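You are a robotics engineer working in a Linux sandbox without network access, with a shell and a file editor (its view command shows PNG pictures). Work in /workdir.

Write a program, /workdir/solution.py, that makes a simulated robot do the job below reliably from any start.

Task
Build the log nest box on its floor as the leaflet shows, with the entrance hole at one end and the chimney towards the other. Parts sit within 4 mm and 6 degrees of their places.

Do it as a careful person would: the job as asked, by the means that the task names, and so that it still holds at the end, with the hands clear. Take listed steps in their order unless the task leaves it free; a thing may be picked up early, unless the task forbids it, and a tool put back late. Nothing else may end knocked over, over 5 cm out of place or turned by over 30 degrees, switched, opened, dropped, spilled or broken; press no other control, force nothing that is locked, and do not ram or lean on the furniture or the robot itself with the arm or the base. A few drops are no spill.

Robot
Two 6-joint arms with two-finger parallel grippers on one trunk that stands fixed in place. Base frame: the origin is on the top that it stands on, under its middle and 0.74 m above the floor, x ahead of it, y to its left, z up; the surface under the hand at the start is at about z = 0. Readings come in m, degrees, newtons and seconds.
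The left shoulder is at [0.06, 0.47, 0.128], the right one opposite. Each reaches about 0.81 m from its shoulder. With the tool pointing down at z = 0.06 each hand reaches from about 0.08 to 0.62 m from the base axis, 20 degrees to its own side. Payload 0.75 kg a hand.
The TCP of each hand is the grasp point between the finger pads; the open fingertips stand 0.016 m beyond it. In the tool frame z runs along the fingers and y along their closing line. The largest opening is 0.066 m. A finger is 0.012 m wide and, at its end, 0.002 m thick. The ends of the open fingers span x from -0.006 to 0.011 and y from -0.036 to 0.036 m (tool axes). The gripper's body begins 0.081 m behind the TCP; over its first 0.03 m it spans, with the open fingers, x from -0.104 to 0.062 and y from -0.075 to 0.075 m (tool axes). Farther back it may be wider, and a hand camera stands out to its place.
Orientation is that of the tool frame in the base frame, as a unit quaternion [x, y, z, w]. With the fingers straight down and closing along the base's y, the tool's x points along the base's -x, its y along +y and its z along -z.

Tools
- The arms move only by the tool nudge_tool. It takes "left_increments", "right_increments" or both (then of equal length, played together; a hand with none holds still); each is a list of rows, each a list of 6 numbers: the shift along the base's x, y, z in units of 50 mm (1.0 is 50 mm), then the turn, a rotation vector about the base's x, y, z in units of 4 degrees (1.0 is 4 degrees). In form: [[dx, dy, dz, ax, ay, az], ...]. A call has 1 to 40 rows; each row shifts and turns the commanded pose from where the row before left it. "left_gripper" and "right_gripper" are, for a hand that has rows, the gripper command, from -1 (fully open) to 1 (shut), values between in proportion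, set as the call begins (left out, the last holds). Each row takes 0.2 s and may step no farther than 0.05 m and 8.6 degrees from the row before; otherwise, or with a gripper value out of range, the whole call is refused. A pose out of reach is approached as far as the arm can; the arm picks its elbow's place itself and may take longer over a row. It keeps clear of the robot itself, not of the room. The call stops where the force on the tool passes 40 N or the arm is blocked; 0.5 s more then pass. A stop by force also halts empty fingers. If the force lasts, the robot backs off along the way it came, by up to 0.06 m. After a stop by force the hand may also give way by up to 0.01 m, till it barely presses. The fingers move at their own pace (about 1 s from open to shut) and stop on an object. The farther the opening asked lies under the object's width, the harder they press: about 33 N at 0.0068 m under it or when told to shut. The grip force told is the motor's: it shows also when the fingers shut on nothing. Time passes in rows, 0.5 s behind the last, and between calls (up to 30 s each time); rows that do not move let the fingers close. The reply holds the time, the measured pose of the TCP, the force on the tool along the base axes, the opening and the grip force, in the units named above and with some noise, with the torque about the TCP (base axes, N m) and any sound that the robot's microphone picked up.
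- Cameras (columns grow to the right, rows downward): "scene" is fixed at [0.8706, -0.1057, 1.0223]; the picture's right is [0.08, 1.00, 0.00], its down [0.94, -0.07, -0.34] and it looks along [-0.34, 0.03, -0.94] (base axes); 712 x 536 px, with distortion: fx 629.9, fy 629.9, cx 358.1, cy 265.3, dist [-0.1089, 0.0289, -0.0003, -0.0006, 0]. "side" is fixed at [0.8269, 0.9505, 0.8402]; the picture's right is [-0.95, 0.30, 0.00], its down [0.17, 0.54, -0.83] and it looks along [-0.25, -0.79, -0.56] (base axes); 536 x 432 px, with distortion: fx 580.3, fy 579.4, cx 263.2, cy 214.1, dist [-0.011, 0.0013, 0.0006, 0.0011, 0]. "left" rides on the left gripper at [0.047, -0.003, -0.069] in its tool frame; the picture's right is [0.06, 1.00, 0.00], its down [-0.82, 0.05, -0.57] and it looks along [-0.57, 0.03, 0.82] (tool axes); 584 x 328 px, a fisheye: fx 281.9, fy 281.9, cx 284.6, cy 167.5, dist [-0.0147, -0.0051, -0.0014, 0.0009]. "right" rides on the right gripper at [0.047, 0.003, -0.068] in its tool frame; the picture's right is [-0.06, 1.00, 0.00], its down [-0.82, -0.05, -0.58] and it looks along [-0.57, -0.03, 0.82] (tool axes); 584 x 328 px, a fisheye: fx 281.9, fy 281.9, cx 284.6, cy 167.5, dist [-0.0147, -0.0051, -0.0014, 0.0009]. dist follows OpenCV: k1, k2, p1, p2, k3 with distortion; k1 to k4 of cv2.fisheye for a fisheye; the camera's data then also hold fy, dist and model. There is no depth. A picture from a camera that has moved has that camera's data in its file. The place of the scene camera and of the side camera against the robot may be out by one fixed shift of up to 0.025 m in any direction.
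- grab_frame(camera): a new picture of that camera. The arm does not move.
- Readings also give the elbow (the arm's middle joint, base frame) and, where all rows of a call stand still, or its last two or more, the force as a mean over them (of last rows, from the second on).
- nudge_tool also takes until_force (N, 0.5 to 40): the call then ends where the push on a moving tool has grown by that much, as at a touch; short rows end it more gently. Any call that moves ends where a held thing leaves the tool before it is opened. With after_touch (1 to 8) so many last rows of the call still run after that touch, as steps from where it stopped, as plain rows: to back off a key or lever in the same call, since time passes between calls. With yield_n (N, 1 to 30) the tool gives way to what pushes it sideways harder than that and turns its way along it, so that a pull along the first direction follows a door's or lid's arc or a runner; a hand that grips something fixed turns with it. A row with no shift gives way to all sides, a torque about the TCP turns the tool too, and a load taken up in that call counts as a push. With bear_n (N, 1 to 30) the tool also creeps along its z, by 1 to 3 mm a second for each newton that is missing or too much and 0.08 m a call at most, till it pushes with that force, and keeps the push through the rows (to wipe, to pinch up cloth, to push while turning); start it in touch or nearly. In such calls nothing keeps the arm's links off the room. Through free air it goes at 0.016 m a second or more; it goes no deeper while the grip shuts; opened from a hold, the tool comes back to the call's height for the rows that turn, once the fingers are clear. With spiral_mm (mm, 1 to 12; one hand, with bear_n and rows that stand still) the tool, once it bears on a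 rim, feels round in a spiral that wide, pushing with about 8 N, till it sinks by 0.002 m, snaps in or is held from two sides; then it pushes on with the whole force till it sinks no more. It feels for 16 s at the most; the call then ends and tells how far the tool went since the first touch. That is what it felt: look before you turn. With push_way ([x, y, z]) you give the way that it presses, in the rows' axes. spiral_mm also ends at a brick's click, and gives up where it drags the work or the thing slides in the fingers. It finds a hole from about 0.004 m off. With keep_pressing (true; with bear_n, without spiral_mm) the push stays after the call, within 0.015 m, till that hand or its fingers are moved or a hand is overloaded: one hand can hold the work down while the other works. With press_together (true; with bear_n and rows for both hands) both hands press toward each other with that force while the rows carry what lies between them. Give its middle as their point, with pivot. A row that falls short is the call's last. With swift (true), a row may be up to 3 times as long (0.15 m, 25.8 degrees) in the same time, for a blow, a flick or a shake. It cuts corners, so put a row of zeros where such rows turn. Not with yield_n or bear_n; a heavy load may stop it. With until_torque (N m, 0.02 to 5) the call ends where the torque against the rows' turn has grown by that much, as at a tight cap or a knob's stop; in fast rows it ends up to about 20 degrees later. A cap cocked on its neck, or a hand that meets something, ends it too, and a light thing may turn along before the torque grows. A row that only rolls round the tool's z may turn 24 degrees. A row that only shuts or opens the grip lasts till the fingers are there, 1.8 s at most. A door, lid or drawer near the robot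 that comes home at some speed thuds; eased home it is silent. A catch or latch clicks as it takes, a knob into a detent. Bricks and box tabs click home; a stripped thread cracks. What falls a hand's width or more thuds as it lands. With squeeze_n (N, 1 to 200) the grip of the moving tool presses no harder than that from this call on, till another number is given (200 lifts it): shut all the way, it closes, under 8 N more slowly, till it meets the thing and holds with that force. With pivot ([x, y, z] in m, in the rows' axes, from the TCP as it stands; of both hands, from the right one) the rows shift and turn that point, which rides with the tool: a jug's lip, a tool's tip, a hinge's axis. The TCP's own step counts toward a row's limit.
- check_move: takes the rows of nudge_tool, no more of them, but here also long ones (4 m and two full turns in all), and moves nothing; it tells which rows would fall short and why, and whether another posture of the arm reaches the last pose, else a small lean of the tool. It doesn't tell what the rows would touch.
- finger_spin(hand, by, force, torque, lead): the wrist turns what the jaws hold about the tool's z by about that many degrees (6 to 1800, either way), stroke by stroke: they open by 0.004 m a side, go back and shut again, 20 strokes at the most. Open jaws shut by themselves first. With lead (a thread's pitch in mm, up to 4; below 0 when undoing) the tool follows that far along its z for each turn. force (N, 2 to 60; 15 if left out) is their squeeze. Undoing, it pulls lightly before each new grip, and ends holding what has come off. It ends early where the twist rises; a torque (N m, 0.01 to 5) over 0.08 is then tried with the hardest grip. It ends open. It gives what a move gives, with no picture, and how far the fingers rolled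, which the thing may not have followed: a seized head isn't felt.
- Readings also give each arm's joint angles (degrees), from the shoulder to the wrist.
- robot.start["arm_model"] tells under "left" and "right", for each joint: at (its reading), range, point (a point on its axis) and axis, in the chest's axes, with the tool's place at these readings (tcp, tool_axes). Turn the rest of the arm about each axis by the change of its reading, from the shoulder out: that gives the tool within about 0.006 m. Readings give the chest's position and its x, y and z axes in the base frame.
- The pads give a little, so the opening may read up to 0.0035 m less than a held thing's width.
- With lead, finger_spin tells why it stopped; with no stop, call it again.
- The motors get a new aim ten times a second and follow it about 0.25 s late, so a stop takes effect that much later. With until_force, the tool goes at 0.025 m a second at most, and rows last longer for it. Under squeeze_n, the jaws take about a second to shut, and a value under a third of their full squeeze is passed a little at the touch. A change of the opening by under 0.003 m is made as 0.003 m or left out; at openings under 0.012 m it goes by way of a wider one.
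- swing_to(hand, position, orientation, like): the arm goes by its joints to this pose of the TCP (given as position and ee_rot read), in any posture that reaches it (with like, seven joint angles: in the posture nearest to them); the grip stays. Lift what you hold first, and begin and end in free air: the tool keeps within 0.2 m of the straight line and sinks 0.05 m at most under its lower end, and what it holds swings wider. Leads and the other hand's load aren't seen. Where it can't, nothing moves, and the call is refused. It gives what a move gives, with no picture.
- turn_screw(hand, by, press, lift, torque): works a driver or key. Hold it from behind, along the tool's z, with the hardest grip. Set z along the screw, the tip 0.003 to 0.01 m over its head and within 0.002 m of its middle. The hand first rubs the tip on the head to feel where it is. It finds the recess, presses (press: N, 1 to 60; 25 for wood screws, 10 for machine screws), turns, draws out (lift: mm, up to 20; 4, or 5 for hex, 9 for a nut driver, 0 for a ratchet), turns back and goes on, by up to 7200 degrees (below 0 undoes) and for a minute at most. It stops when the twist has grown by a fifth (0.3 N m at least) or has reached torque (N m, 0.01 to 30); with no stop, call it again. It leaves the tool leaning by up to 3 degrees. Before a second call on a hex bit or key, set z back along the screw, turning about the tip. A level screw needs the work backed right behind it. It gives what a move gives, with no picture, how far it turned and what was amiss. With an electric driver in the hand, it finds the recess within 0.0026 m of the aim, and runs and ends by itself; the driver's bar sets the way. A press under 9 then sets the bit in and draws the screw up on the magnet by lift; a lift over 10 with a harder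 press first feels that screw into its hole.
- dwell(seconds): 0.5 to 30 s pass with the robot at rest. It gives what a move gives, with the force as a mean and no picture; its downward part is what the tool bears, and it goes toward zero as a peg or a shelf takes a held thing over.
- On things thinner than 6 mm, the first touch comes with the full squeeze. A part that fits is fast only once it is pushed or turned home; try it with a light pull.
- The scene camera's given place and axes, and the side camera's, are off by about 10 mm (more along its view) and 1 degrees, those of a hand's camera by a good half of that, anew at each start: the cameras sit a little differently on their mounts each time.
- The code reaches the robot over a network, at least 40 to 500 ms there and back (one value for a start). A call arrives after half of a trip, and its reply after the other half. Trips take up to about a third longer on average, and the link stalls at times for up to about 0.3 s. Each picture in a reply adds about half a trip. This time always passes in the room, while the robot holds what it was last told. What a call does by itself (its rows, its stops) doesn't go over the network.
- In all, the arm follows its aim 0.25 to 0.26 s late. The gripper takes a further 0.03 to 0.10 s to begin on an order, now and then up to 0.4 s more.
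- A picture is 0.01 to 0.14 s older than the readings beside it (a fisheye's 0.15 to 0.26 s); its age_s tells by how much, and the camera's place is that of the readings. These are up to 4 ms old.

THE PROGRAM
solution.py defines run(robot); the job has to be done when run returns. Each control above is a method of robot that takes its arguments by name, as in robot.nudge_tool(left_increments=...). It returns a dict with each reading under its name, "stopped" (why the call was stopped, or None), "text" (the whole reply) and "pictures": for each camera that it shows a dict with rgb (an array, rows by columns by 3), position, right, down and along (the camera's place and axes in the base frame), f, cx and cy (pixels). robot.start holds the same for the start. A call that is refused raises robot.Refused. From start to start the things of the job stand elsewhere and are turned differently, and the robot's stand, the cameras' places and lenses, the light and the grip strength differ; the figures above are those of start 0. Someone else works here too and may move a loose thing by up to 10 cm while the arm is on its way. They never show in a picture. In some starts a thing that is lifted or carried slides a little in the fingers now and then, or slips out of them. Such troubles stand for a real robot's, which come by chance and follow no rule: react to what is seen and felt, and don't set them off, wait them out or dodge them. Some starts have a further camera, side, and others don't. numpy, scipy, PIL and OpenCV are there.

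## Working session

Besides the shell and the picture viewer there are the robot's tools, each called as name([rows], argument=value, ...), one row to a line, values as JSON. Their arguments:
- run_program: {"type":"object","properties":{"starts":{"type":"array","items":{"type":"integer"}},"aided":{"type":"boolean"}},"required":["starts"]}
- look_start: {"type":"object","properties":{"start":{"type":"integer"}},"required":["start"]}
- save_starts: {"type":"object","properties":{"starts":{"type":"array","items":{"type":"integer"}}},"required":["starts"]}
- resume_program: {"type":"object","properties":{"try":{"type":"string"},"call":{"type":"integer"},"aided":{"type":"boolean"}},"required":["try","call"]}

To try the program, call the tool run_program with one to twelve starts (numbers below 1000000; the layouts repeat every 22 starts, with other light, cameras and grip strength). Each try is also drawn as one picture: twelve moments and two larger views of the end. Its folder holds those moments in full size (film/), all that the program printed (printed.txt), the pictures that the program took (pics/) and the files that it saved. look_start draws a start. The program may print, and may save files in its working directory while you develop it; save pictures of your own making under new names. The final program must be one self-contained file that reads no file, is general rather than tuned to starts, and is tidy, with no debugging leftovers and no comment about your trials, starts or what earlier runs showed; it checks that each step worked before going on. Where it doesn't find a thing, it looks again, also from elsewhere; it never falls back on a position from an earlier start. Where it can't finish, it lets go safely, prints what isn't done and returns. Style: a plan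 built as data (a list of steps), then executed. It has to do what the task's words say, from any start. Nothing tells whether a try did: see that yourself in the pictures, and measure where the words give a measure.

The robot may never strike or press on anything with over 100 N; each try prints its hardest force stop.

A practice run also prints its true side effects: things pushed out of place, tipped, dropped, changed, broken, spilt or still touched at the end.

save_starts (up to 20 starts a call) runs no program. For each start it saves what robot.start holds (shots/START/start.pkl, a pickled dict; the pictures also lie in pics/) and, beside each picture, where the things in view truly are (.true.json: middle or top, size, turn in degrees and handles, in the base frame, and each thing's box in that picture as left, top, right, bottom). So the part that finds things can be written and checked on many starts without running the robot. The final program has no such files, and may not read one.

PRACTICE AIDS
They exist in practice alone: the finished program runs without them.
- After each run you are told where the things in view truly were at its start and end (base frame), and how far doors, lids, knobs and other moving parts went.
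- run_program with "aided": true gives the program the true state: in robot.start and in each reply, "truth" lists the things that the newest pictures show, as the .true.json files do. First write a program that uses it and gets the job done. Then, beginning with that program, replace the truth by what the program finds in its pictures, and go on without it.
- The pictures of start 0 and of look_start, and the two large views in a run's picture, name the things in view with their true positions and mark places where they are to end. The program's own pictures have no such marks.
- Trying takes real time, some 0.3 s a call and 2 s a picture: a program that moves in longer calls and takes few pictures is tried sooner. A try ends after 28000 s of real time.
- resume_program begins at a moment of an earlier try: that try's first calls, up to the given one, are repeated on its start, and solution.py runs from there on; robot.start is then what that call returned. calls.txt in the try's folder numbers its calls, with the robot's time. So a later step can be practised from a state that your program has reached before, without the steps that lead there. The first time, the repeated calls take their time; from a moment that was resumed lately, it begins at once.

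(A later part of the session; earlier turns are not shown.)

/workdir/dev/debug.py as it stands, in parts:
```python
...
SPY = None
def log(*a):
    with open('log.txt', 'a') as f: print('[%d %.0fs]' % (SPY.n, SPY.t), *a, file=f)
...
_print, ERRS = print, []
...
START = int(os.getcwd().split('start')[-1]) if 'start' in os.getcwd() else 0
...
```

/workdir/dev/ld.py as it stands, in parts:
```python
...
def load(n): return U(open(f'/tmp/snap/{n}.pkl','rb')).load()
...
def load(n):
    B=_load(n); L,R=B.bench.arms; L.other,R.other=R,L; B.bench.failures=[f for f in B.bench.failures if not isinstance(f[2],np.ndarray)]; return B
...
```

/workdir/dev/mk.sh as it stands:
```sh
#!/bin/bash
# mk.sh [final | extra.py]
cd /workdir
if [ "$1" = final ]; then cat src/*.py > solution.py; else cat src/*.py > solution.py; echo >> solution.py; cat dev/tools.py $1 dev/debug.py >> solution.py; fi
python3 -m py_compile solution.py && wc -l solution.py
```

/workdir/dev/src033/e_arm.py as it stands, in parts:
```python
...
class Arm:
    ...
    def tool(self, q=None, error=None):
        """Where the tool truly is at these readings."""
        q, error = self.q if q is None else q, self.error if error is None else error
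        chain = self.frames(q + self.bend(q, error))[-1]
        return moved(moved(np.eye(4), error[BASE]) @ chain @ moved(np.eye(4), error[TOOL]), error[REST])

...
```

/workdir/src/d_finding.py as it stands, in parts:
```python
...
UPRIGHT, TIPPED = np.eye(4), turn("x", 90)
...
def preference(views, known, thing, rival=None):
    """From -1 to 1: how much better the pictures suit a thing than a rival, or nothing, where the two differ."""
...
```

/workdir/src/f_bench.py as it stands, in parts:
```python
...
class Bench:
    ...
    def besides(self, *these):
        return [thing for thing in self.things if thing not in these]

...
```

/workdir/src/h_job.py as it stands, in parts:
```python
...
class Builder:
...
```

```bash
cd /workdir; cat src/e_arm.py; cat dev/a5.py dev/a2.py
```

```text
# ---------------------------------------------------------------- an arm: where it truly is, and how to move it

class Trouble(Exception):
    """Something did not go as meant."""


PINCH = np.array([2.9, 0, 10]) * MM
FULL_WIDTH = 66 * MM
SHOULDER, WRIST = np.eye(6, dtype=bool)[1], np.arange(6) > 2

# How much each way of missing a pose matters.
TAKING = np.repeat([1.0 * MM, 1.2 * DEG], 3)
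SEATING = np.array([0.5 * MM, 0.5 * MM, 0.5 * MM, 1.0 * DEG, 1.0 * DEG, 0.4 * DEG])
RUBBING = SEATING * (1, 1, 1, 3, 3, 1)

# For each joint: how far it sags for each unit of weight on it, how far friction holds it back without and for each
# unit of weight, how all that drifts with the posture, and how it scatters from move to move.
SAG, PLAY, BINDING, DRIFT, SCATTER = np.array([
    (0, 0.15, 0.17, 0.86, 0.4, 0), (0.3, 0.05, 0.92, 0.07, 0.05, 0.28), (0, 0.1, -0.12, 0, 0, 0),
    (0.06, 0.1, 0.1, 0.05, 0.05, 0.06), (0.07, 0.13, 0.12, 0.17, 0.19, 0.18)]) * DEG

# What separates the true pose from the readings: the joints' zeros, their give under the arm's weight,
# the places of the base and of the tool, and a rest that holds only near the present posture.
ZEROS, GIVE, BASE, TOOL, REST = (slice(n, n + 6) for n in range(0, 30, 6))
ERRORS = np.repeat([(2.2 * DEG, 2.2 * DEG), (0.3 * DEG, 0.6 * DEG),
                    (20 * MM, 0.7 * DEG), (MM, 0.5 * DEG), (1.2 * MM, 0.3 * DEG)], 3)


def tool_pose(x, y, z, yaw=0, lean=0):
    return shift(x, y, z) @ turn("z", yaw) @ turn("y", 180 - lean)


def weight(q):
    """What each joint bears of the arm's own weight."""
    (s, s3, s4), (c, c3, c4) = (f([q[1] + q[2], q[3], q[4]]) for f in (np.sin, np.cos))
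    elbow = 3.7 * s + 0.8 * (s * c4 + c * c3 * s4)
    return np.array([0, 6 * np.sin(q[1]) + elbow, elbow, -0.8 * s * s3 * s4, 0.8 * (c * s4 + s * c3 * c4), 0])


class Arm:
    def __init__(self, robot, side):
        self.robot, self.side = robot, side
        start = robot.start
        model, chest = start["arm_model"][side], np.array(start["chest position"])
        points = np.vstack([np.array(model["point"])[[1, 3, 5]], model["tcp"]]) + chest
        self.shoulder, self.lengths = points[0], np.linalg.norm(np.diff(points, axis=0), axis=1)
        self.q = self.inverse_kinematics(pose(points[3], np.transpose(model["tool_axes"])))
        self.signs = np.sign((self.jacobian(self.q, chest)[3:].T * np.delete(model["axis"], 2, 0)).sum(1))
        self.zeros = self.q - self.signs * np.delete(model["at"], 2) * DEG
        limits = np.sort(self.zeros + self.signs * np.delete(model["range"], 2, 0).T * DEG, axis=0)
        self.low, self.high = limits[0] + 3 * DEG, limits[1] - 3 * DEG
        self.low[[1, 2, 4]] = -25 * DEG, 17 * DEG, 12 * DEG
        self.width = start[f"{side}_width"]
        self.mount = self.read_mount = inverse(self.read_pose(start)) @ camera_pose(start["pictures"][side])
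        self.error, self.doubt = np.zeros(len(ERRORS)), np.diag(ERRORS ** 2)
        # Each joint sags from its aim and stops short of it by its play. The aim itself is known only by reckoning.
        self.aim = self.inverse_kinematics(shift(z=8 * MM) @ levelled(self.read_pose(start)))
        self.drag = np.array([np.zeros(6), SAG, PLAY])
        aim_doubt = np.repeat([2 * MM, 0.25 * DEG], 3)
        self.drag_doubt = np.diag(np.concatenate([aim_doubt, DRIFT, 0.15 * SAG, DRIFT + 0.1 * PLAY]) ** 2)
        self.idle = np.zeros(6, bool)
        self.other = self.load = self.grip = self.thickness = None

    def read_pose(self, reading):
        return pose(reading[f"{self.side}_position"], Rotation.from_quat(reading[f"{self.side}_ee_rot"]).as_matrix())

    def frames(self, q):
        frame, frames = pose(self.shoulder), []
        for axis, angle, length in zip("zyyzyz", q / DEG, (0, 0, self.lengths[0], self.lengths[1], 0, self.lengths[2])):
            frame = frame @ shift(z=length) @ turn(axis, angle)
            frames.append(frame)
        return frames

    def inverse_kinematics(self, T):
        upper, fore, tool = self.lengths
        wrist = T[:3, 3] - tool * T[:3, 2] - self.shoulder
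        span = np.linalg.norm(wrist)
        if not 0.1 < span < upper + fore:
            return None
        waist, slope = np.arctan2(wrist[1], wrist[0]), np.arctan2(np.hypot(*wrist[:2]), wrist[2])
        first = slope - np.arccos((upper ** 2 + span ** 2 - fore ** 2) / (2 * upper * span))
        second = slope + np.arccos((fore ** 2 + span ** 2 - upper ** 2) / (2 * fore * span))
        M = turn("y", -second / DEG) @ turn("z", -waist / DEG) @ T
        return np.array([waist, first, second - first, np.arctan2(M[1, 2], M[0, 2]),
                         np.arccos(np.clip(M[2, 2], -1, 1)), np.arctan2(M[2, 1], -M[2, 0])])

    def jacobian(self, q, point):
        frames = self.frames(q)
        axes = np.array([frame[:3, k] for frame, k in zip(frames, (2, 1, 1, 2, 1, 2))])
        return np.hstack([np.cross(axes, point - np.array(frames)[:, :3, 3]), axes]).T

    @staticmethod
    def bend(q, error):
        """How far the joints truly stand from their readings."""
        return error[ZEROS] + error[GIVE] * (weight(q) - (0, 6, 3, 0, 0, 0))

    def tool(self, q=None, error=None):
        """Where the tool truly is at these readings."""
        q, error = self.q if q is None else q, self.error if error is None else error
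        chain = self.frames(q + self.bend(q, error))[-1]
        return moved(moved(np.eye(4), error[BASE]) @ chain @ moved(np.eye(4), error[TOOL]), error[REST])

    def joints_for(self, T):
        """The readings at which the tool truly has this pose, or None if it is out of reach."""
        base, tool = (inverse(moved(np.eye(4), self.error[part])) for part in (BASE, TOOL))
        true = self.inverse_kinematics(base @ moved(T, -self.error[REST]) @ tool)
        if true is None:
            return None
        return true - self.bend(true - self.bend(true, self.error), self.error)

    def posture(self, T):
        q = self.joints_for(T)
        if q is None:
            raise Trouble(f"the {self.side} arm cannot reach that far")
        return q

    def overhang(self, q):
        """How far the wrist stands out from the waist's axis."""
        return self.lengths[:2] @ np.sin([q[1], q[1] + q[2]])

    def strain(self, q):
        """How awkward a posture is; infinite beyond the joints' limits."""
        if q is None or (q < self.low).any() or (q > self.high).any() or self.overhang(q) < 0.1:
            return np.inf
        spare = np.minimum(np.minimum(q - self.low, self.high - q) / DEG, 26)
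        return 0.25 * ((30 / (spare + 4) - 1) ** 2).sum() + 0.05 * (q[3] ** 2 + q[5] ** 2)

    def body(self, q=None, width=None):
        """The fingers, the palm and the two links."""
        q = self.q if q is None else q
        base, frames = moved(np.eye(4), self.error[BASE]), self.frames(q + self.bend(q, self.error))
        links = [Thing("upper arm", base @ frames[1]), Thing("forearm", base @ frames[2])]
        return gripper(self.tool(q), self.width if width is None else width) + links

    def cargo(self, q=None):
        """The load in that posture, if there is one."""
        return [Thing(self.load.kind, self.tool(q) @ self.grip)] if self.load else []

    def raised(self, q, height):
        """The posture in which shoulder and wrist have lifted the fingertips straight up by that height."""
        goal, step = shift(z=height) @ self.frames(q)[-1] @ pose(PINCH), np.zeros(6)
        for _ in range(2 * bool(height)):
            tip = self.frames(q + step)[-1] @ pose(PINCH)
            J = self.jacobian(q + step, tip[:3, 3]) * (SHOULDER | WRIST) / TAKING[:, None]
            step = np.linalg.solve(J.T @ J + 200 * np.eye(6), J.T @ (gap(goal, tip) / TAKING + J @ step))
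        return np.clip(q + step, np.minimum(q, self.low), np.maximum(q, self.high))

    def lifted(self, q, level):
        """The posture in which the shoulder, and after it the elbow, have lifted the tool towards that level."""
        for joint, least in (1, -22 * DEG), (2, 30 * DEG):
            step = np.eye(6)[joint] * DEG
            while self.tool(q)[2, 3] < level and q[joint] > least and self.overhang(q - step) > 0.14:
                q = q - step
        return q

    def withdrawn(self, height):
        """The posture in which the open fingers have left what was between them."""
        back = self.joints_for(self.tool() @ shift(z=-height))
        return back if abs(self.tool()[2, 1]) > 0.3 and back is not None else self.raised(self.q, height)

    def has_lost_load(self):
        return self.load is not None and self.width < 0.6 * self.thickness

    # -- learning from the hand's camera

    def camera(self):
        """The camera's expected pose, and how that depends on the errors."""
        T = self.tool() @ self.mount
        steps = np.eye(len(ERRORS)) * 1e-5
        return T, np.array([gap(self.tool(error=self.error + step) @ self.mount, T) for step in steps]).T / 1e-5

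    def camera_doubt(self):
        H = self.camera()[1]
        return H @ self.doubt @ H.T

    def learn(self, seen, doubt_left):
        """Takes in where a fit has put the camera."""
        for _ in range(3):
            T, H = self.camera()
            before = H @ self.doubt @ H.T
            gain = self.doubt @ H.T @ np.linalg.inv(before)
            self.error = self.error + gain @ gap(seen, T)
        left = np.linalg.inv(np.linalg.inv(doubt_left + spread(0.2, 0.05)) + 1e-3 * np.linalg.inv(before))
        self.doubt = self.doubt - gain @ (before - left) @ gain.T

    def forget(self, share, upset=0):
        """Lets that share of what is known about the rest lapse, and allows for an upset of so many times its size."""
        keep = np.ones(len(ERRORS))
        keep[REST] = 1 - share
        self.error = self.error * keep
        self.doubt = self.doubt * np.outer(keep, keep) + np.diag((1 - keep ** 2) * ERRORS ** 2)
        self.doubt[REST, REST] += np.diag((upset * ERRORS[REST]) ** 2)

    def note(self, T, q):
        """Takes in a new reading of the tool's pose together with the joint angles, which are rounded differently."""
        chain = self.frames(q)[-1]
        J = self.jacobian(q, chain[:3, 3]) * 0.05 * DEG
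        q = q + 0.05 * DEG * J.T @ np.linalg.solve(J @ J.T + spread(0.1, 0.06), gap(T, chain))
        self.forget(1 - np.exp(-np.linalg.norm(q - self.q) / (60 * DEG) - 0.01))
        self.q = q
        if self.load:
            self.load.T = self.tool() @ self.grip

    # -- moving

    def read(self, reply):
        angles = np.delete(reply[f"{self.side}_joint angles"], 2)
        self.note(self.read_pose(reply), self.zeros + self.signs * angles * DEG)
        self.width = reply[f"{self.side}_width"]

    def send(self, rows, **options):
        reply = self.robot.nudge_tool(**{f"{self.side}_increments": np.round(rows, 6).tolist()}, **options)
        self.read(reply)
        if reply["stopped"]:
            offset = self.other.aim - self.other.q
            self.other.read(reply)
            self.other.aim = self.other.q + offset
            self.break_off(f"was stopped: {reply['stopped']}")

    def break_off(self, why):
        self.aim, self.idle = self.q, np.zeros(6, bool)
        self.drag_doubt[:6, :6] += spread(3, 0.5)
        raise Trouble(f"the {self.side} arm {why}")

    def rows_to(self, aim, pace):
        """Rows that take the joints to a new aim, easing in and out."""
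        for count in itertools.count(2):
            speed = np.minimum(1, np.minimum(np.arange(count) + 0.6, count - 0.6 - np.arange(count)) / 2.5)
            shares = np.cumsum([0, *speed]) / speed.sum()
            path = [self.frames(self.aim + share * (aim - self.aim))[-1] for share in shares]
            steps = np.array([gap(after, before) for before, after in zip(path, path[1:])])
            if (np.linalg.norm(steps.reshape(-1, 2, 3), axis=2) < pace * np.array([45 * MM, 8.2 * DEG])).all():
                self.aim = aim
                return list(steps / np.repeat([50 * MM, 4 * DEG], 3))

    def move(self, *goals, pace=1.0, touching=False, bearing=False, opening=None):
        """Takes the readings through these postures, allowing for sag and play. Idle joints rest amid their play."""
        options = {} if opening is None else {f"{self.side}_gripper": 1 - 2 * opening / FULL_WIDTH}
        start, way, rows = self.q, np.zeros(6), []
        for before, goal in zip((start,) + goals, goals):
            way = np.where(np.abs(goal - before) > 0.02 * DEG, np.sign(goal - before), way)
            way[SHOULDER & bearing] = 1
            sag, play = self.sag_and_play(goal)
            aim = np.where(self.idle & (way == 0), self.aim, goal - sag + way * play)
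            rows += self.rows_to(aim, pace) + [np.zeros(6)]
        self.idle = way == 0
        for first in range(0, len(rows), 40):
            self.send(rows[first:first + 40], **options)
        if np.abs(self.q - goals[-1]).max() > 8 * DEG:
            self.break_off("did not get where it was sent")
        if not touching:
            self.learn_drag(goals[-1], way, min(1, np.linalg.norm(goals[-1] - start) / (40 * DEG)))

    def sag_and_play(self, q):
        return self.drag[0] + self.drag[1] * weight(q), np.maximum(0, self.drag[2] + BINDING * np.abs(weight(q)))

    def learn_drag(self, goal, way, change):
        """Corrects the aim, the sag and the play by how far the joints that moved or slipped have missed their goal."""
        self.drag_doubt[6:, 6:] += np.diag(np.outer([0.2 + change, 0, 0.1 + 0.4 * change], DRIFT).ravel() ** 2)
        miss = self.q - goal
        slip = 0.5 * np.sign(miss) * (way == 0) * ~WRIST * (np.abs(miss) > 0.15 * DEG)
        moving = way + slip != 0
        T = self.frames(self.aim)[-1]
        from_pose = np.linalg.inv(self.jacobian(self.aim, T[:3, 3])) @ block_diag(np.eye(3), T[:3, :3])
        H = np.hstack([from_pose, np.eye(6), np.diag(weight(goal)), -np.diag(way + slip)])[moving]
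        scatter = np.diag(((1 + 0.5 * change + 2 * np.abs(slip)) * SCATTER)[moving] ** 2)
        gain = self.drag_doubt @ H.T @ np.linalg.inv(H @ self.drag_doubt @ H.T + scatter)
        step = (gain @ np.clip(miss + slip * self.sag_and_play(goal)[1], -DEG, DEG)[moving]).reshape(4, 6)
        self.aim, self.drag = self.aim + from_pose @ step[0], self.drag + step[1:]
        self.drag_doubt = self.drag_doubt - gain @ H @ self.drag_doubt

    def set_opening(self, opening, **options):
        self.send([np.zeros(6)], **{f"{self.side}_gripper": 1 - 2 * opening / FULL_WIDTH}, **options)

    def nearest_posture(self, T, point, tolerance, waist=False, elbow=False):
        """The posture nearest to a pose, at a point, that moves waist and elbow only if told, and its likely miss."""
        free, lever = np.array([waist, 1, elbow, 1, 1, 1], bool), inverse(T) @ pose(point)
        q = np.where(free, self.posture(T) if elbow else self.q, self.q)
        for _ in range(4):
            tip = self.tool(q) @ lever
            J = self.jacobian(q + self.bend(q, self.error), tip[:3, 3] - self.error[BASE][:3]) / tolerance[:, None]
            miss = gap(pose(point), tip) / tolerance
            q[free] += np.linalg.lstsq(J[:, free], miss, rcond=None)[0]
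        return q, miss @ miss + ((J * SCATTER * free) ** 2).sum()

    def poise(self, T, point, tolerance, height):
        """Brings the tool to that height, from where shoulder and wrist can lower it to a pose. Tells the way gone."""
        start = self.tool()
        for _ in range(4):
            options = [self.nearest_posture(T, point, tolerance, waist, elbow) for elbow in (0, 1) for waist in (0, 1)]
            above = self.raised(min(options, key=lambda option: option[1])[0], height)
            if (np.abs(above - self.q) < np.array([0.01, 0.35, 0.01, 0.7, 0.7, 1]) * DEG).all():
                break
            self.move(np.where(SHOULDER & (np.abs(above - self.q) < 0.35 * DEG), self.q, above), pace=0.4)
        return distance(self.tool(), start)[0]

    def descend(self, T, point, tolerance, pace, bearing=False):
        """Trims the wrist, and then lowers the tool straight to a pose."""
        goal, _ = self.nearest_posture(T, point, tolerance)
        height = apply(self.tool() - self.tool(goal), PINCH)[2]
        trimmed = [] if bearing or height < 4 * MM else [self.raised(goal, height - MM)]
        self.move(*trimmed, goal, pace=pace, touching=True, bearing=bearing)
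exec(open('/workdir/dev/ld.py').read())
import collections
rows=collections.defaultdict(list)
for f in sorted(glob.glob('/tmp/hold/*.pkl')):
    things,t,vs,tool,width,share,first=pickle.load(open(f,'rb'))
    known=[x for x in things if x is not t]; r=replace(t,T=t.T@TIPPED); name=f.split('/')[-1][:-4]; n=int(name[-4:])
    rolled=name.startswith('036_start200') and (472<=n<725 or n>759)
    rows[t.kind,rolled].append((preference(vs[:1],known,r,t),preference(vs,known,r,t),share,name))
for k,v in rows.items():
    a=np.array([x[:2] for x in v]); print(k,len(v),'own',np.percentile(a[:,0],[0,5,25,50,75,95,100]).round(2).tolist(),'all',np.percentile(a[:,1],[0,5,25,50,75,95,100]).round(2).tolist())
    v.sort(key=lambda x:x[0]*(1 if k[1] else -1))
    print('   ',[('%.2f %.2f s%.2f %s'%x) for x in v[:10]])
print([('%.2f %s'%(x[0],x[3][-4:])) for x in sorted(rows['log',True],key=lambda x:x[3])[:16]])
exec(open('/workdir/dev/ld.py').read())
import json
def pic(run,n):
    p=json.load(open(f'runs/{run}/pics/{n}.json')); p['rgb']=cv2.imread(f'runs/{run}/pics/{n}.png')[...,::-1]; return p
ims=[]
for snap,run,sc,names in ('035_start178_400','033_start178',333,(335,337)),:
    B=load(snap); b=B.bench; arm=b.arms[1]
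    for t in [t for t in b.loose() if t.kind=='log']: b.lose(t)
    b.missing['log']=3
    b.grab=lambda cam: pic(run,f'{sc}_scene')
    b.seek(b.fixed_view('scene'))
    for t in b.loose():
        if t.kind=='log': t.doubt=SURE+spread((1,1,.01),(.01,.01,.5)); print('log',t.middle*1e3,heading(t.T))
    for n in names:
        P=pic(run,f'{n}_right'); arm.width=.046
        q=arm.inverse_kinematics(camera_pose(P)@inverse(arm.read_mount))
        v=b.hand_view(arm,P,q); sup=b.adjust({arm:v})
        for t in b.loose():
            if t.kind=='log': print(n,'log',t.middle*1e3,'%.0f'%heading(t.T),'%d/%d'%(sup[t].found,sup[t].expected),sup[t].good)
        ims.append(overlay(v,b.things,1.))
cv2.imwrite('v/a.png',np.hstack(ims))
```

```bash
cd /workdir; cat dev/debug.py | head -150; cat dev/wrap_dup.py; cat dev/tools.py | head -40
```

```text
# ================================================================ development only
import pickle, time, traceback, os
np.set_printoptions(linewidth=220, suppress=True, precision=1)
TRUTH = {}
class Spy:
    def __init__(s, robot):
        s.robot, s.start, s.Refused, s.n, s.tape, s.t = robot, robot.start, robot.Refused, 0, [], 0
        s.truth = robot.start.get('truth')
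    def __getattr__(s, name):
        def call(**k):
            r = getattr(s.robot, name)(**k); s.n += 1; s.t = r.get('time', s.t)
            if r.get('truth'): s.truth = r['truth']
            q = {a: b for a, b in r.items() if a != 'text'}
            if q.get('pictures'): q['pictures'] = {c: {**p, 'rgb': None} for c, p in q['pictures'].items()}
            s.tape.append((name, k, q))
            if r.get('stopped'): log('STOPPED', r['stopped'], r.get('text', '')[:300])
            return r
        return call
SPY = None
def log(*a):
    with open('log.txt', 'a') as f: print('[%d %.0fs]' % (SPY.n, SPY.t), *a, file=f)
_adjust = Bench.adjust
def adjust(self, views, above=None):
    pred = {a: v.T for a, v in views.items()}; grips = {a: a.grip for a in views if a.load}; old = {t: t.T for t in self.things}
    t = time.process_time(); sup = _adjust(self, views, above)
    s = ' +S' if above else ''
    for a, v in views.items():
        s += ' %s %d/%d d%s' % (a.side[0], sup[v].found, sup[v].expected, six(gap(v.T @ inverse(a.mount), pred[a] @ inverse(a.mount))))
        if a in grips: s += ' load %d/%d g%s' % (sup[a.load].found, sup[a.load].expected, six(gap(a.grip, grips[a])))
    if self.the('floor'): s += ' floor %d/%d' % (sup[self.the('floor')].found, sup[self.the('floor')].expected)
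    for th in self.things:
        if sup[th].poor: s += ' POOR %s %d/%d w%.2f' % (th.kind, sup[th].found, sup[th].expected, sup[th].weakest)
        elif not self.holder(th) and distance(th.T, old[th])[0] > .003: s += ' MOVED %s %s' % (th.kind, six(gap(th.T, old[th])))
    log('look', s, '%.1fs' % (time.process_time() - t))
    os.makedirs('ov', exist_ok=True); k = len(os.listdir('ov'))
    cv2.imwrite('ov/%04d_%02d.jpg' % (SPY.n, k % 100), np.hstack([overlay(v, self.things, 1.)[::-1, ::-1] for v in views.values()]))
    return sup
Bench.adjust = adjust
_move = Arm.move
def move(self, *goals, **k):
    q0 = self.q; _move(self, *goals, **k)
    log('  move', self.side[0], len(goals), np.array2string((goals[-1] - q0) / DEG, precision=1), 'err', np.array2string((self.q - goals[-1]) / DEG, precision=2))
Arm.move = move
def traced(cls, name):
    f = getattr(cls, name, None)
    if f is None: return
    def g(self, *a, **k):
        log('>', name, *[getattr(x, 'side', None) or getattr(x, 'kind', None) or (x if isinstance(x, str) else '') for x in a]); return f(self, *a, **k)
    setattr(cls, name, g)
for n in 'lose calibrate park peer hunt'.split(): traced(Bench, n)
_glance = Bench.glance
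def glance(self, camera='scene'):
    old = {t: t.T for t in self.things}; _glance(self, camera)
    os.makedirs('ov', exist_ok=True); cv2.imwrite('ov/%04d_g.jpg' % SPY.n, overlay(self.overview, self.things, 1.))
    log('glance', camera, *['%s %s %s' % ('NEW' if t not in old else 'RELOCATED', t.kind, t.T[:3, 3] * 1e3) for t in self.things if t not in old or t.T is not old[t]], *['MISSING %s' % k for k in self.missing if self.missing[k]])
Bench.glance = glance
def report(bench, only=None):
    if not SPY.truth: return
    tr = truth_things(SPY.truth); f = bench.the('floor'); tf = [t for t in tr if t.kind == 'floor']
    if not tf: return
    F = min((tf[0].T, tf[0].T @ turn('z', 180)), key=lambda T: distance(T, f.T)[1])
    for t in tr:
        c = [x for x in bench.things if x.kind[-3:] == t.kind[-3:]]
        if not c: continue
        rel = inverse(F) @ t.T
        if np.abs(rel[:2, 3]).max() > .075: continue
        x = min(c, key=lambda x: np.linalg.norm((inverse(f.T) @ x.T - rel)[:3, 3])); e = inverse(f.T) @ x.T
        if only in (None, x): log('   truth', t.kind, rel[:3, 3] * 1e3, t.raw['tilt'], 'est err', six(min((gap(e @ turn('z', a), rel) for a in (0, 180)), key=lambda g: abs(g[5]))))
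for n in 'take set_in put_down let_go watch clear_away recover centre'.split(): traced(Builder, n)
_misfit = misfit
def misfit(thing, seat):
    m = _misfit(thing, seat)
    if thing not in BUILDER.done.values() or np.abs(m).max() > .002: log('misfit', thing.kind, m.mean(0) * 1e3, 'dz %.1f' % ((m[0, 2] - m[1, 2]) * 1e3))
    return m
_init = Builder.__init__
def init(self, robot):
    global BUILDER
    BUILDER = self; _init(self, robot)
Builder.__init__ = init
_open = Arm.set_opening
def set_opening(self, opening, **k):
    _open(self, opening, **k); log('  opening', self.side[0], '%.1f -> %.1f' % (opening * 1e3, self.width * 1e3))
Arm.set_opening = set_opening
_lower = Builder.lower
def lower(self, arm, T, *r, **k):
    if r: return _lower(self, arm, T, *r)
    offs = lambda: np.array2string(((apply(arm.load.T, JOINTS) - apply(T, JOINTS)) @ T[:3, :3] * 1e3).ravel(), precision=1)
    a = offs(); _lower(self, arm, T, **k); log('LOWER', arm.load.kind, a, '->', offs())
Builder.lower = lower
_rub = Builder.rub
def rub(self, arm, T):
    n = SPY.n; z = arm.load.T[2, 3]; r = _rub(self, arm, T); log('RUB', arm.load.kind, SPY.n - n, r or None, 'sank %.1f' % ((z - arm.load.T[2, 3]) * 1e3)); return r
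Builder.rub = rub
_carry = Builder.carry_out
def carry_out(self, step):
    log('=== STEP', step.stage, step.kind, step.place[:3, 3] * 1e3); t = time.process_time()
    try: _carry(self, step)
    except Trouble as e: log('TROUBLE', e); raise
    log('=== END', step in self.done, 'cpu %.0f' % (time.process_time() - t))
    if SPY.truth and step in self.done:
        SPY.grab_frame(camera='scene'); report(self.bench, self.done[step])
    pickle.dump((SPY.start, SPY.tape), open('tape.pkl', 'wb'))
Builder.carry_out = carry_out
_print, ERRS = print, []
def print(*a, **k):
    import sys
    e = sys.exc_info()[1]
    if e is not None and 'file' not in k and not isinstance(e, Trouble): log('EXCEPTION', ' | '.join('%s:%d' % (f.name, f.lineno) for f in traceback.extract_tb(e.__traceback__)), repr(e)); ERRS.append(1)
    if 'file' in k: return _print(*a, **k)
    if len(ERRS) > 2: raise SystemExit
    log('PRINT', *a)
    if str(a[0]).startswith(('The', 'Traceback')): _print(*a, **k)
_examine = Bench.examine
def examine(self, thing):
    T = thing.T; r = _examine(self, thing); log('examine', thing.kind, r, six(gap(thing.T, T)), 'at', thing.middle * 1e3, 'zz', thing.T[2, :3] * 10); return r
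Bench.examine = examine
_tell = Bench.tell_apart
def tell_apart(self, thing, views):
    e = dict(self.evidence); k = thing.kind; T = thing.T; _tell(self, thing, views)
    if e != self.evidence: log('evidence', k, {m: round(float(v), 2) for m, v in self.evidence.items()}, 'FLIP' * bool(k != thing.kind or distance(T, thing.T)[1] > 90))
Bench.tell_apart = tell_apart
START = int(os.getcwd().split('start')[-1]) if 'start' in os.getcwd() else 0
DICE, DROPS = np.random.default_rng(START), []
_travel = Bench.travel
def travel(self, arm, goal, opening=None, make_room=True):
    if 500000 <= START < 600000 and arm.load and len(DROPS) < 5 and DICE.random() < .2:
        way = self.way(arm, goal, opening)
        if way and self.apart(arm, goal) > .035:
            way = [arm.q] + way; k = int(np.argmax([np.abs(b - a)[[0, 2, 5]].sum() for a, b in zip(way, way[1:])]))
            arm.move(*way[1:k + 1], way[k] + DICE.uniform(.1, 1) * (way[k + 1] - way[k]))
            DROPS.append(1); log('HOOK DROP', arm.load.kind, arm.load.middle * 1e3)
            arm.set_opening(min(arm.thickness + .012, FULL_WIDTH)); arm.set_opening(0); raise Trouble('hook drop')
    return _travel(self, arm, goal, opening, make_room)
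Bench.travel = travel
_run = run
def run(robot):
    global SPY
    SPY = Spy(robot)
    try: _run(SPY); SPY.grab_frame(camera='scene'); report(BUILDER.bench)
    except SystemExit: _print('exceptions')
    except Exception: print(traceback.format_exc()[-900:]); log(traceback.format_exc())
    pickle.dump((robot.start, SPY.tape), open('tape.pkl', 'wb'))

_carry0, DUP = Builder.carry_out, set()
def _carry1(self, step):
    b = self.bench
    if step.stage == 3 and 3 not in DUP:
        DUP.add(3); b.distrust(*b.loose()); _print('distrust all, call', SPY.n); raise Trouble('harness: distrust all')
    logs = [t for t in b.loose() if t.kind == 'log']
    if step.stage == 7 and 7 not in DUP and len(logs) == 2 and not any(a.load for a in b.arms):
        DUP.add(7); logs[1].T = logs[0].T.copy(); _print('duplicate, call', SPY.n)
    _carry0(self, step)
Builder.carry_out = _carry1
KIND={'nest box floor':'floor','notched log':'log'}
def truth_things(lst):
    out=[]
    for t in lst:
        k=KIND.get(t['name'],t['name'])
        if k not in SHAPES: continue
        T=pose(t['centre'])@turn('z',t['yaw']+(90 if k in('floor','ridge pole') else 0))
        if k=='floor': T=T@shift(z=-.015)
        if 'gable' in k: T[2,3]=t['foot_top_z'][0]
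        out.append(Thing(k,T)); out[-1].raw=t
    return out
def overlay(view,things,scale=1.5,reach=2,gamma=.7,blind=None):
    im=(255*np.clip(view.image[...,::-1]/255,0,1)**gamma).astype(np.uint8); im=cv2.resize(im,None,fx=scale,fy=scale,interpolation=cv2.INTER_CUBIC)
    if things:
        L=view.outline(things,3,None,*([blind] if blind else [])); o,t=view.measure(L,reach)
        for p,a,b in zip(L.pixel,o,t): cv2.circle(im,tuple(np.round(((p+.5)*scale-.5)*16).astype(int)),10,(0,255,0) if b>0 and abs(a)<1.2 else (255,255,0) if b>0 else (255,0,255),-1,cv2.LINE_AA,4)
    return im
def tile(ims,nc,path='/workdir/v/a.png'):
    h=max(i.shape[0] for i in ims); w=max(i.shape[1] for i in ims); ims=[np.pad(i,((0,h-i.shape[0]),(0,w-i.shape[1]),(0,0))) for i in ims]
    while len(ims)%nc: ims.append(ims[0]*0)
    cv2.imwrite(path,np.vstack([np.hstack(ims[i:i+nc]) for i in range(0,len(ims),nc)]))
def six(g): return g*([1e3]*3+[1/DEG]*3)
```

```bash
cd /workdir; cat > dev/wrap_hold.py <<'EOF'

_hold = Bench.check_hold
def _hold1(self, arm, views):
    g = arm.grip; p = preference(views, self.besides(arm.load), replace(arm.load, T=arm.load.T @ TIPPED), arm.load); _hold(self, arm, views)
    log('HOLD', arm.load.kind, '%.2f' % p, 'FLIP' * (arm.grip is not g))
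    if arm.grip is not g: _print('hold flipped', arm.load.kind, '%.2f' % p, 'call', SPY.n)
Bench.check_hold = _hold1
_deliver0, MIS = Builder.deliver, set()
def _deliver1(self, step, arm):
    if START in (210, 211) and step.stage in (3, 9) and step.stage not in MIS:
        MIS.add(step.stage); arm.grip = arm.grip @ TIPPED; arm.load.T = arm.tool() @ arm.grip; _print('mis-rolled', step.kind, 'call', SPY.n)
    _deliver0(self, step, arm)
Builder.deliver = _deliver1
EOF
bash dev/mk.sh dev/wrap_hold.py
```

```text
2568 solution.py
```

run_program(starts=[200,210,211])

```text
start 200: the program ran to its end; ended at 976 s after 651 calls; force stops 0; side effects: none; picture: runs/037_start200/film.png
truly, at the start (base frame, m): nest box floor middle [0.428, -0.069, 0.027], turned 179.0 degrees; notched log middle [0.572, -0.215, 0.024], turned 180.0 degrees; notched log middle [0.572, -0.268, 0.024], turned 180.0 degrees; notched log middle [0.572, -0.321, 0.024], turned 180.0 degrees; notched log middle [0.572, -0.374, 0.024], turned 180.0 degrees; notched log middle [0.572, -0.427, 0.024], turned 180.0 degrees; notched log middle [0.572, -0.48, 0.024], turned 180.0 degrees; notched log middle [0.455, -0.295, 0.024], turned 90.0 degrees; notched log middle [0.403, -0.295, 0.024], turned 90.0 degrees; notched log middle [0.64, -0.07, 0.024], turned 90.0 degrees; notched log middle [0.585, -0.07, 0.024], turned 90.0 degrees; notched log middle [0.64, 0.13, 0.024], turned 90.0 degrees; notched log middle [0.43, 0.067, 0.024], turned 180.0 degrees; entrance gable middle [0.585, 0.13, 0.05], turned 90.0 degrees; plain gable middle [0.35, -0.295, 0.05], turned 90.0 degrees; ridge pole middle [0.43, 0.122, 0.02], turned 90.0 degrees
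truly, at the end (base frame, m): nest box floor middle [0.428, -0.069, 0.027], turned 179.0 degrees; notched log middle [0.373, -0.067, 0.054], turned -91.0 degrees; notched log middle [0.373, -0.067, 0.078], turned -91.0 degrees; notched log middle [0.485, -0.069, 0.078], turned -91.0 degrees; notched log middle [0.428, -0.124, 0.09], turned 179.0 degrees; notched log middle [0.429, -0.012, 0.09], turned 179.0 degrees; notched log middle [0.373, -0.067, 0.101], turned -91.0 degrees; notched log middle [0.428, -0.124, 0.066], turned -1.0 degrees; notched log middle [0.43, -0.011, 0.066], turned -1.0 degrees; notched log middle [0.485, -0.069, 0.054], turned 89.0 degrees; notched log middle [0.43, -0.012, 0.042], turned -1.0 degrees; notched log middle [0.485, -0.068, 0.101], turned 90.0 degrees; notched log middle [0.428, -0.124, 0.042], turned 179.0 degrees; entrance gable middle [0.429, -0.124, 0.14], turned 179.0 degrees; plain gable middle [0.43, -0.012, 0.14], turned 0.0 degrees; ridge pole middle [0.43, -0.069, 0.169], turned 0.0 degrees
The nest box is built. No part is seen more than 1.5 mm beside its place.

start 210: the program ran to its end; ended at 1439 s after 811 calls; force stops 0; side effects: none; picture: runs/037_start210/film.png
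truly, at the start (base frame, m): nest box floor middle [0.44, -0.07, 0.027], turned 90.0 degrees; notched log middle [0.572, -0.215, 0.024], turned -180.0 degrees; notched log middle [0.572, -0.268, 0.024], turned -180.0 degrees; notched log middle [0.581, -0.314, 0.024], turned -174.0 degrees; notched log middle [0.572, -0.374, 0.024], turned -180.0 degrees; notched log middle [0.543, -0.419, 0.024], turned 0.0 degrees; notched log middle [0.572, -0.48, 0.024], turned -180.0 degrees; notched log middle [0.455, -0.295, 0.024], turned 90.0 degrees; notched log middle [0.403, -0.295, 0.024], turned 90.0 degrees; notched log middle [0.639, -0.099, 0.024], turned 85.0 degrees; notched log middle [0.585, -0.07, 0.024], turned 90.0 degrees; notched log middle [0.64, 0.13, 0.024], turned 90.0 degrees; notched log middle [0.43, 0.067, 0.024], turned -180.0 degrees; entrance gable middle [0.585, 0.13, 0.05], turned 90.0 degrees; plain gable middle [0.351, -0.4, 0.05], turned 100.0 degrees; ridge pole middle [0.43, 0.122, 0.02], turned 90.0 degrees
truly, at the end (base frame, m): nest box floor middle [0.44, -0.07, 0.027], turned 90.0 degrees; notched log middle [0.442, -0.014, 0.101], turned 0.0 degrees; notched log middle [0.385, -0.07, 0.066], turned -90.0 degrees; notched log middle [0.441, -0.126, 0.078], turned 180.0 degrees; notched log middle [0.441, -0.014, 0.078], turned 180.0 degrees; notched log middle [0.497, -0.07, 0.09], turned 90.0 degrees; notched log middle [0.385, -0.069, 0.09], turned -90.0 degrees; notched log middle [0.441, -0.014, 0.054], turned 0.0 degrees; notched log middle [0.497, -0.07, 0.066], turned 90.0 degrees; notched log middle [0.441, -0.126, 0.054], turned 0.0 degrees; notched log middle [0.385, -0.07, 0.042], turned 90.0 degrees; notched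 log middle [0.441, -0.126, 0.101], turned 0.0 degrees; notched log middle [0.497, -0.07, 0.042], turned 90.0 degrees; entrance gable middle [0.497, -0.07, 0.14], turned 90.0 degrees; plain gable middle [0.385, -0.07, 0.14], turned 90.0 degrees; ridge pole middle [0.44, -0.07, 0.169], turned 90.0 degrees
mis-rolled log call 96
hold flipped log 0.30 call 98
mis-rolled ridge pole call 556
hold flipped ridge pole 0.18 call 626
The nest box is built. No part is seen more than 1.6 mm beside its place.

start 211: the program ran to its end; ended at 1175 s after 680 calls; force stops 0; side effects: none; picture: runs/037_start211/film.png
truly, at the start (base frame, m): nest box floor middle [0.44, -0.07, 0.027], turned 90.0 degrees; notched log middle [0.572, -0.215, 0.024], turned 180.0 degrees; notched log middle [0.572, -0.268, 0.024], turned 180.0 degrees; notched log middle [0.572, -0.321, 0.024], turned 180.0 degrees; notched log middle [0.572, -0.374, 0.024], turned 180.0 degrees; notched log middle [0.572, -0.427, 0.024], turned 180.0 degrees; notched log middle [0.572, -0.48, 0.024], turned 180.0 degrees; notched log middle [0.455, -0.295, 0.024], turned 90.0 degrees; notched log middle [0.403, -0.295, 0.024], turned 90.0 degrees; notched log middle [0.64, -0.07, 0.024], turned 90.0 degrees; notched log middle [0.585, -0.07, 0.024], turned 90.0 degrees; notched log middle [0.64, 0.13, 0.024], turned 90.0 degrees; notched log middle [0.43, 0.067, 0.024], turned 180.0 degrees; entrance gable middle [0.585, 0.13, 0.05], turned 90.0 degrees; plain gable middle [0.35, -0.295, 0.05], turned 90.0 degrees; ridge pole middle [0.43, 0.122, 0.02], turned 90.0 degrees
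truly, at the end (base frame, m): nest box floor middle [0.44, -0.07, 0.027], turned 90.0 degrees; notched log middle [0.441, -0.014, 0.101], turned -180.0 degrees; notched log middle [0.385, -0.069, 0.066], turned -90.0 degrees; notched log middle [0.441, -0.125, 0.078], turned 180.0 degrees; notched log middle [0.442, -0.013, 0.078], turned -180.0 degrees; notched log middle [0.497, -0.069, 0.09], turned -90.0 degrees; notched log middle [0.385, -0.069, 0.09], turned -90.0 degrees; notched log middle [0.441, -0.013, 0.054], turned 0.0 degrees; notched log middle [0.497, -0.069, 0.066], turned -90.0 degrees; notched log middle [0.441, -0.125, 0.054], turned 0.0 degrees; notched log middle [0.385, -0.069, 0.042], turned 90.0 degrees; notched log middle [0.442, -0.126, 0.101], turned 0.0 degrees; notched log middle [0.497, -0.069, 0.042], turned 90.0 degrees; entrance gable middle [0.497, -0.07, 0.14], turned 90.0 degrees; plain gable middle [0.385, -0.07, 0.14], turned 90.0 degrees; ridge pole middle [0.441, -0.071, 0.169], turned -85.0 degrees
mis-rolled log call 91
hold flipped log 0.35 call 93
mis-rolled ridge pole call 558
The nest box is built. No part is seen more than 3.0 mm beside its place.
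```

```bash
cd /workdir; ls runs | tail -4; for s in 210 211; do echo == $s; grep -E "HOLD ridge|STEP 9|STEP 10|TROUBLE|PRINT|> (put_down|set_in|take|recover|let_go)" runs/037_start$s/log.txt | awk '{n=$1; gsub(/\[/,"",n); if (n+0>540) print}' | cut -c1-110 | head -70; done; echo; grep -E "TROUBLE|PRINT|FLIP" runs/037_start200/log.txt | cut -c1-150
```

```text
036_start209
037_start200
037_start210
037_start211
== 210
[546 949s] === STEP 9 ridge pole [  0.    0.  157.5]
[546 949s] > take left ridge pole  
[556 974s] HOLD ridge pole -0.32 
[560 991s] HOLD ridge pole -0.04 
[560 991s] > take right ridge pole  
[564 997s] HOLD ridge pole 0.05 
[568 1001s] HOLD ridge pole 0.05 
[572 1005s] HOLD ridge pole 0.05 
[579 1021s] HOLD ridge pole -0.03 
[579 1021s] > set_in right ridge pole 
[584 1032s] HOLD ridge pole 0.02 
[588 1036s] HOLD ridge pole -0.02 
[592 1042s] HOLD ridge pole -0.00 
[596 1047s] HOLD ridge pole 0.06 
[600 1052s] HOLD ridge pole 0.04 
[604 1056s] HOLD ridge pole 0.01 
[608 1060s] HOLD ridge pole 0.04 
[608 1060s] > let_go right
[614 1066s] === STEP 9 ridge pole [  0.    0.  157.5]
[614 1066s] > take right ridge pole  
[626 1084s] HOLD ridge pole 0.18 FLIP
[626 1084s] TROUBLE the ridge pole is no longer held as it was
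[626 1084s] PRINT Stage 9: the ridge pole is no longer held as it was.
[626 1084s] > recover
[629 1090s] HOLD ridge pole -0.15 
[630 1090s] === STEP 9 ridge pole [  0.    0.  157.5]
[633 1098s] HOLD ridge pole -0.03 
[633 1098s] > take left ridge pole  
[637 1108s] HOLD ridge pole -0.29 
[641 1111s] HOLD ridge pole -0.31 
[647 1126s] HOLD ridge pole -0.16 
[649 1130s] HOLD ridge pole -0.05 
[649 1130s] > take right ridge pole  
[652 1137s] HOLD ridge pole -0.08 
[655 1141s] HOLD ridge pole -0.02 
[663 1159s] HOLD ridge pole 0.06 
[663 1159s] > set_in right ridge pole 
[668 1168s] HOLD ridge pole -0.08 
[672 1172s] HOLD ridge pole -0.03 
[677 1179s] HOLD ridge pole -0.08 
[681 1183s] HOLD ridge pole -0.09 
[685 1188s] HOLD ridge pole -0.07 
[689 1192s] HOLD ridge pole -0.11 
[693 1197s] HOLD ridge pole -0.09 
[693 1197s] > let_go right
[699 1203s] === STEP 10 roof [  0.    0.  105.3]
[699 1203s] > take left roof  
[713 1249s] > take right roof  
[731 1286s] > set_in right roof 
[757 1332s] > let_go right
[763 1339s] > take left chimney  
[772 1364s] > set_in left chimney 
[802 1417s] > let_go left
[810 1439s] PRINT The nest box is built. No part is seen more than 1.6 mm beside its place.
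== 211
[542 914s] > let_go right
[548 921s] === STEP 9 ridge pole [  0.    0.  157.5]
[548 921s] > take left ridge pole  
[558 942s] HOLD ridge pole -0.21 
[562 959s] HOLD ridge pole 0.01 
[562 959s] > take right ridge pole  
[565 966s] HOLD ridge pole -0.01 
[568 969s] HOLD ridge pole -0.00 
[575 985s] HOLD ridge pole -0.03 
[575 985s] > set_in right ridge pole 
[580 995s] HOLD ridge pole 0.06 
[584 999s] HOLD ridge pole 0.03 
[588 1004s] HOLD ridge pole 0.04 
[592 1008s] HOLD ridge pole 0.13 
[592 1008s] > let_go right
[598 1014s] === STEP 10 roof [  0.    0.  105.3]
[598 1014s] > take left roof  
[609 1042s] > take right roof  
[621 1071s] > set_in right roof 
[635 1102s] > let_go right
[641 1108s] > take left chimney  
[649 1125s] > set_in left chimney 
[671 1156s] > let_go left
[679 1175s] PRINT The nest box is built. No part is seen more than 3.0 mm beside its place.

[13 48s] evidence roof {'gable': 0.0, 'roof': 0.58} FLIP
[650 976s] PRINT The nest box is built. No part is seen more than 1.5 mm beside its place.
```

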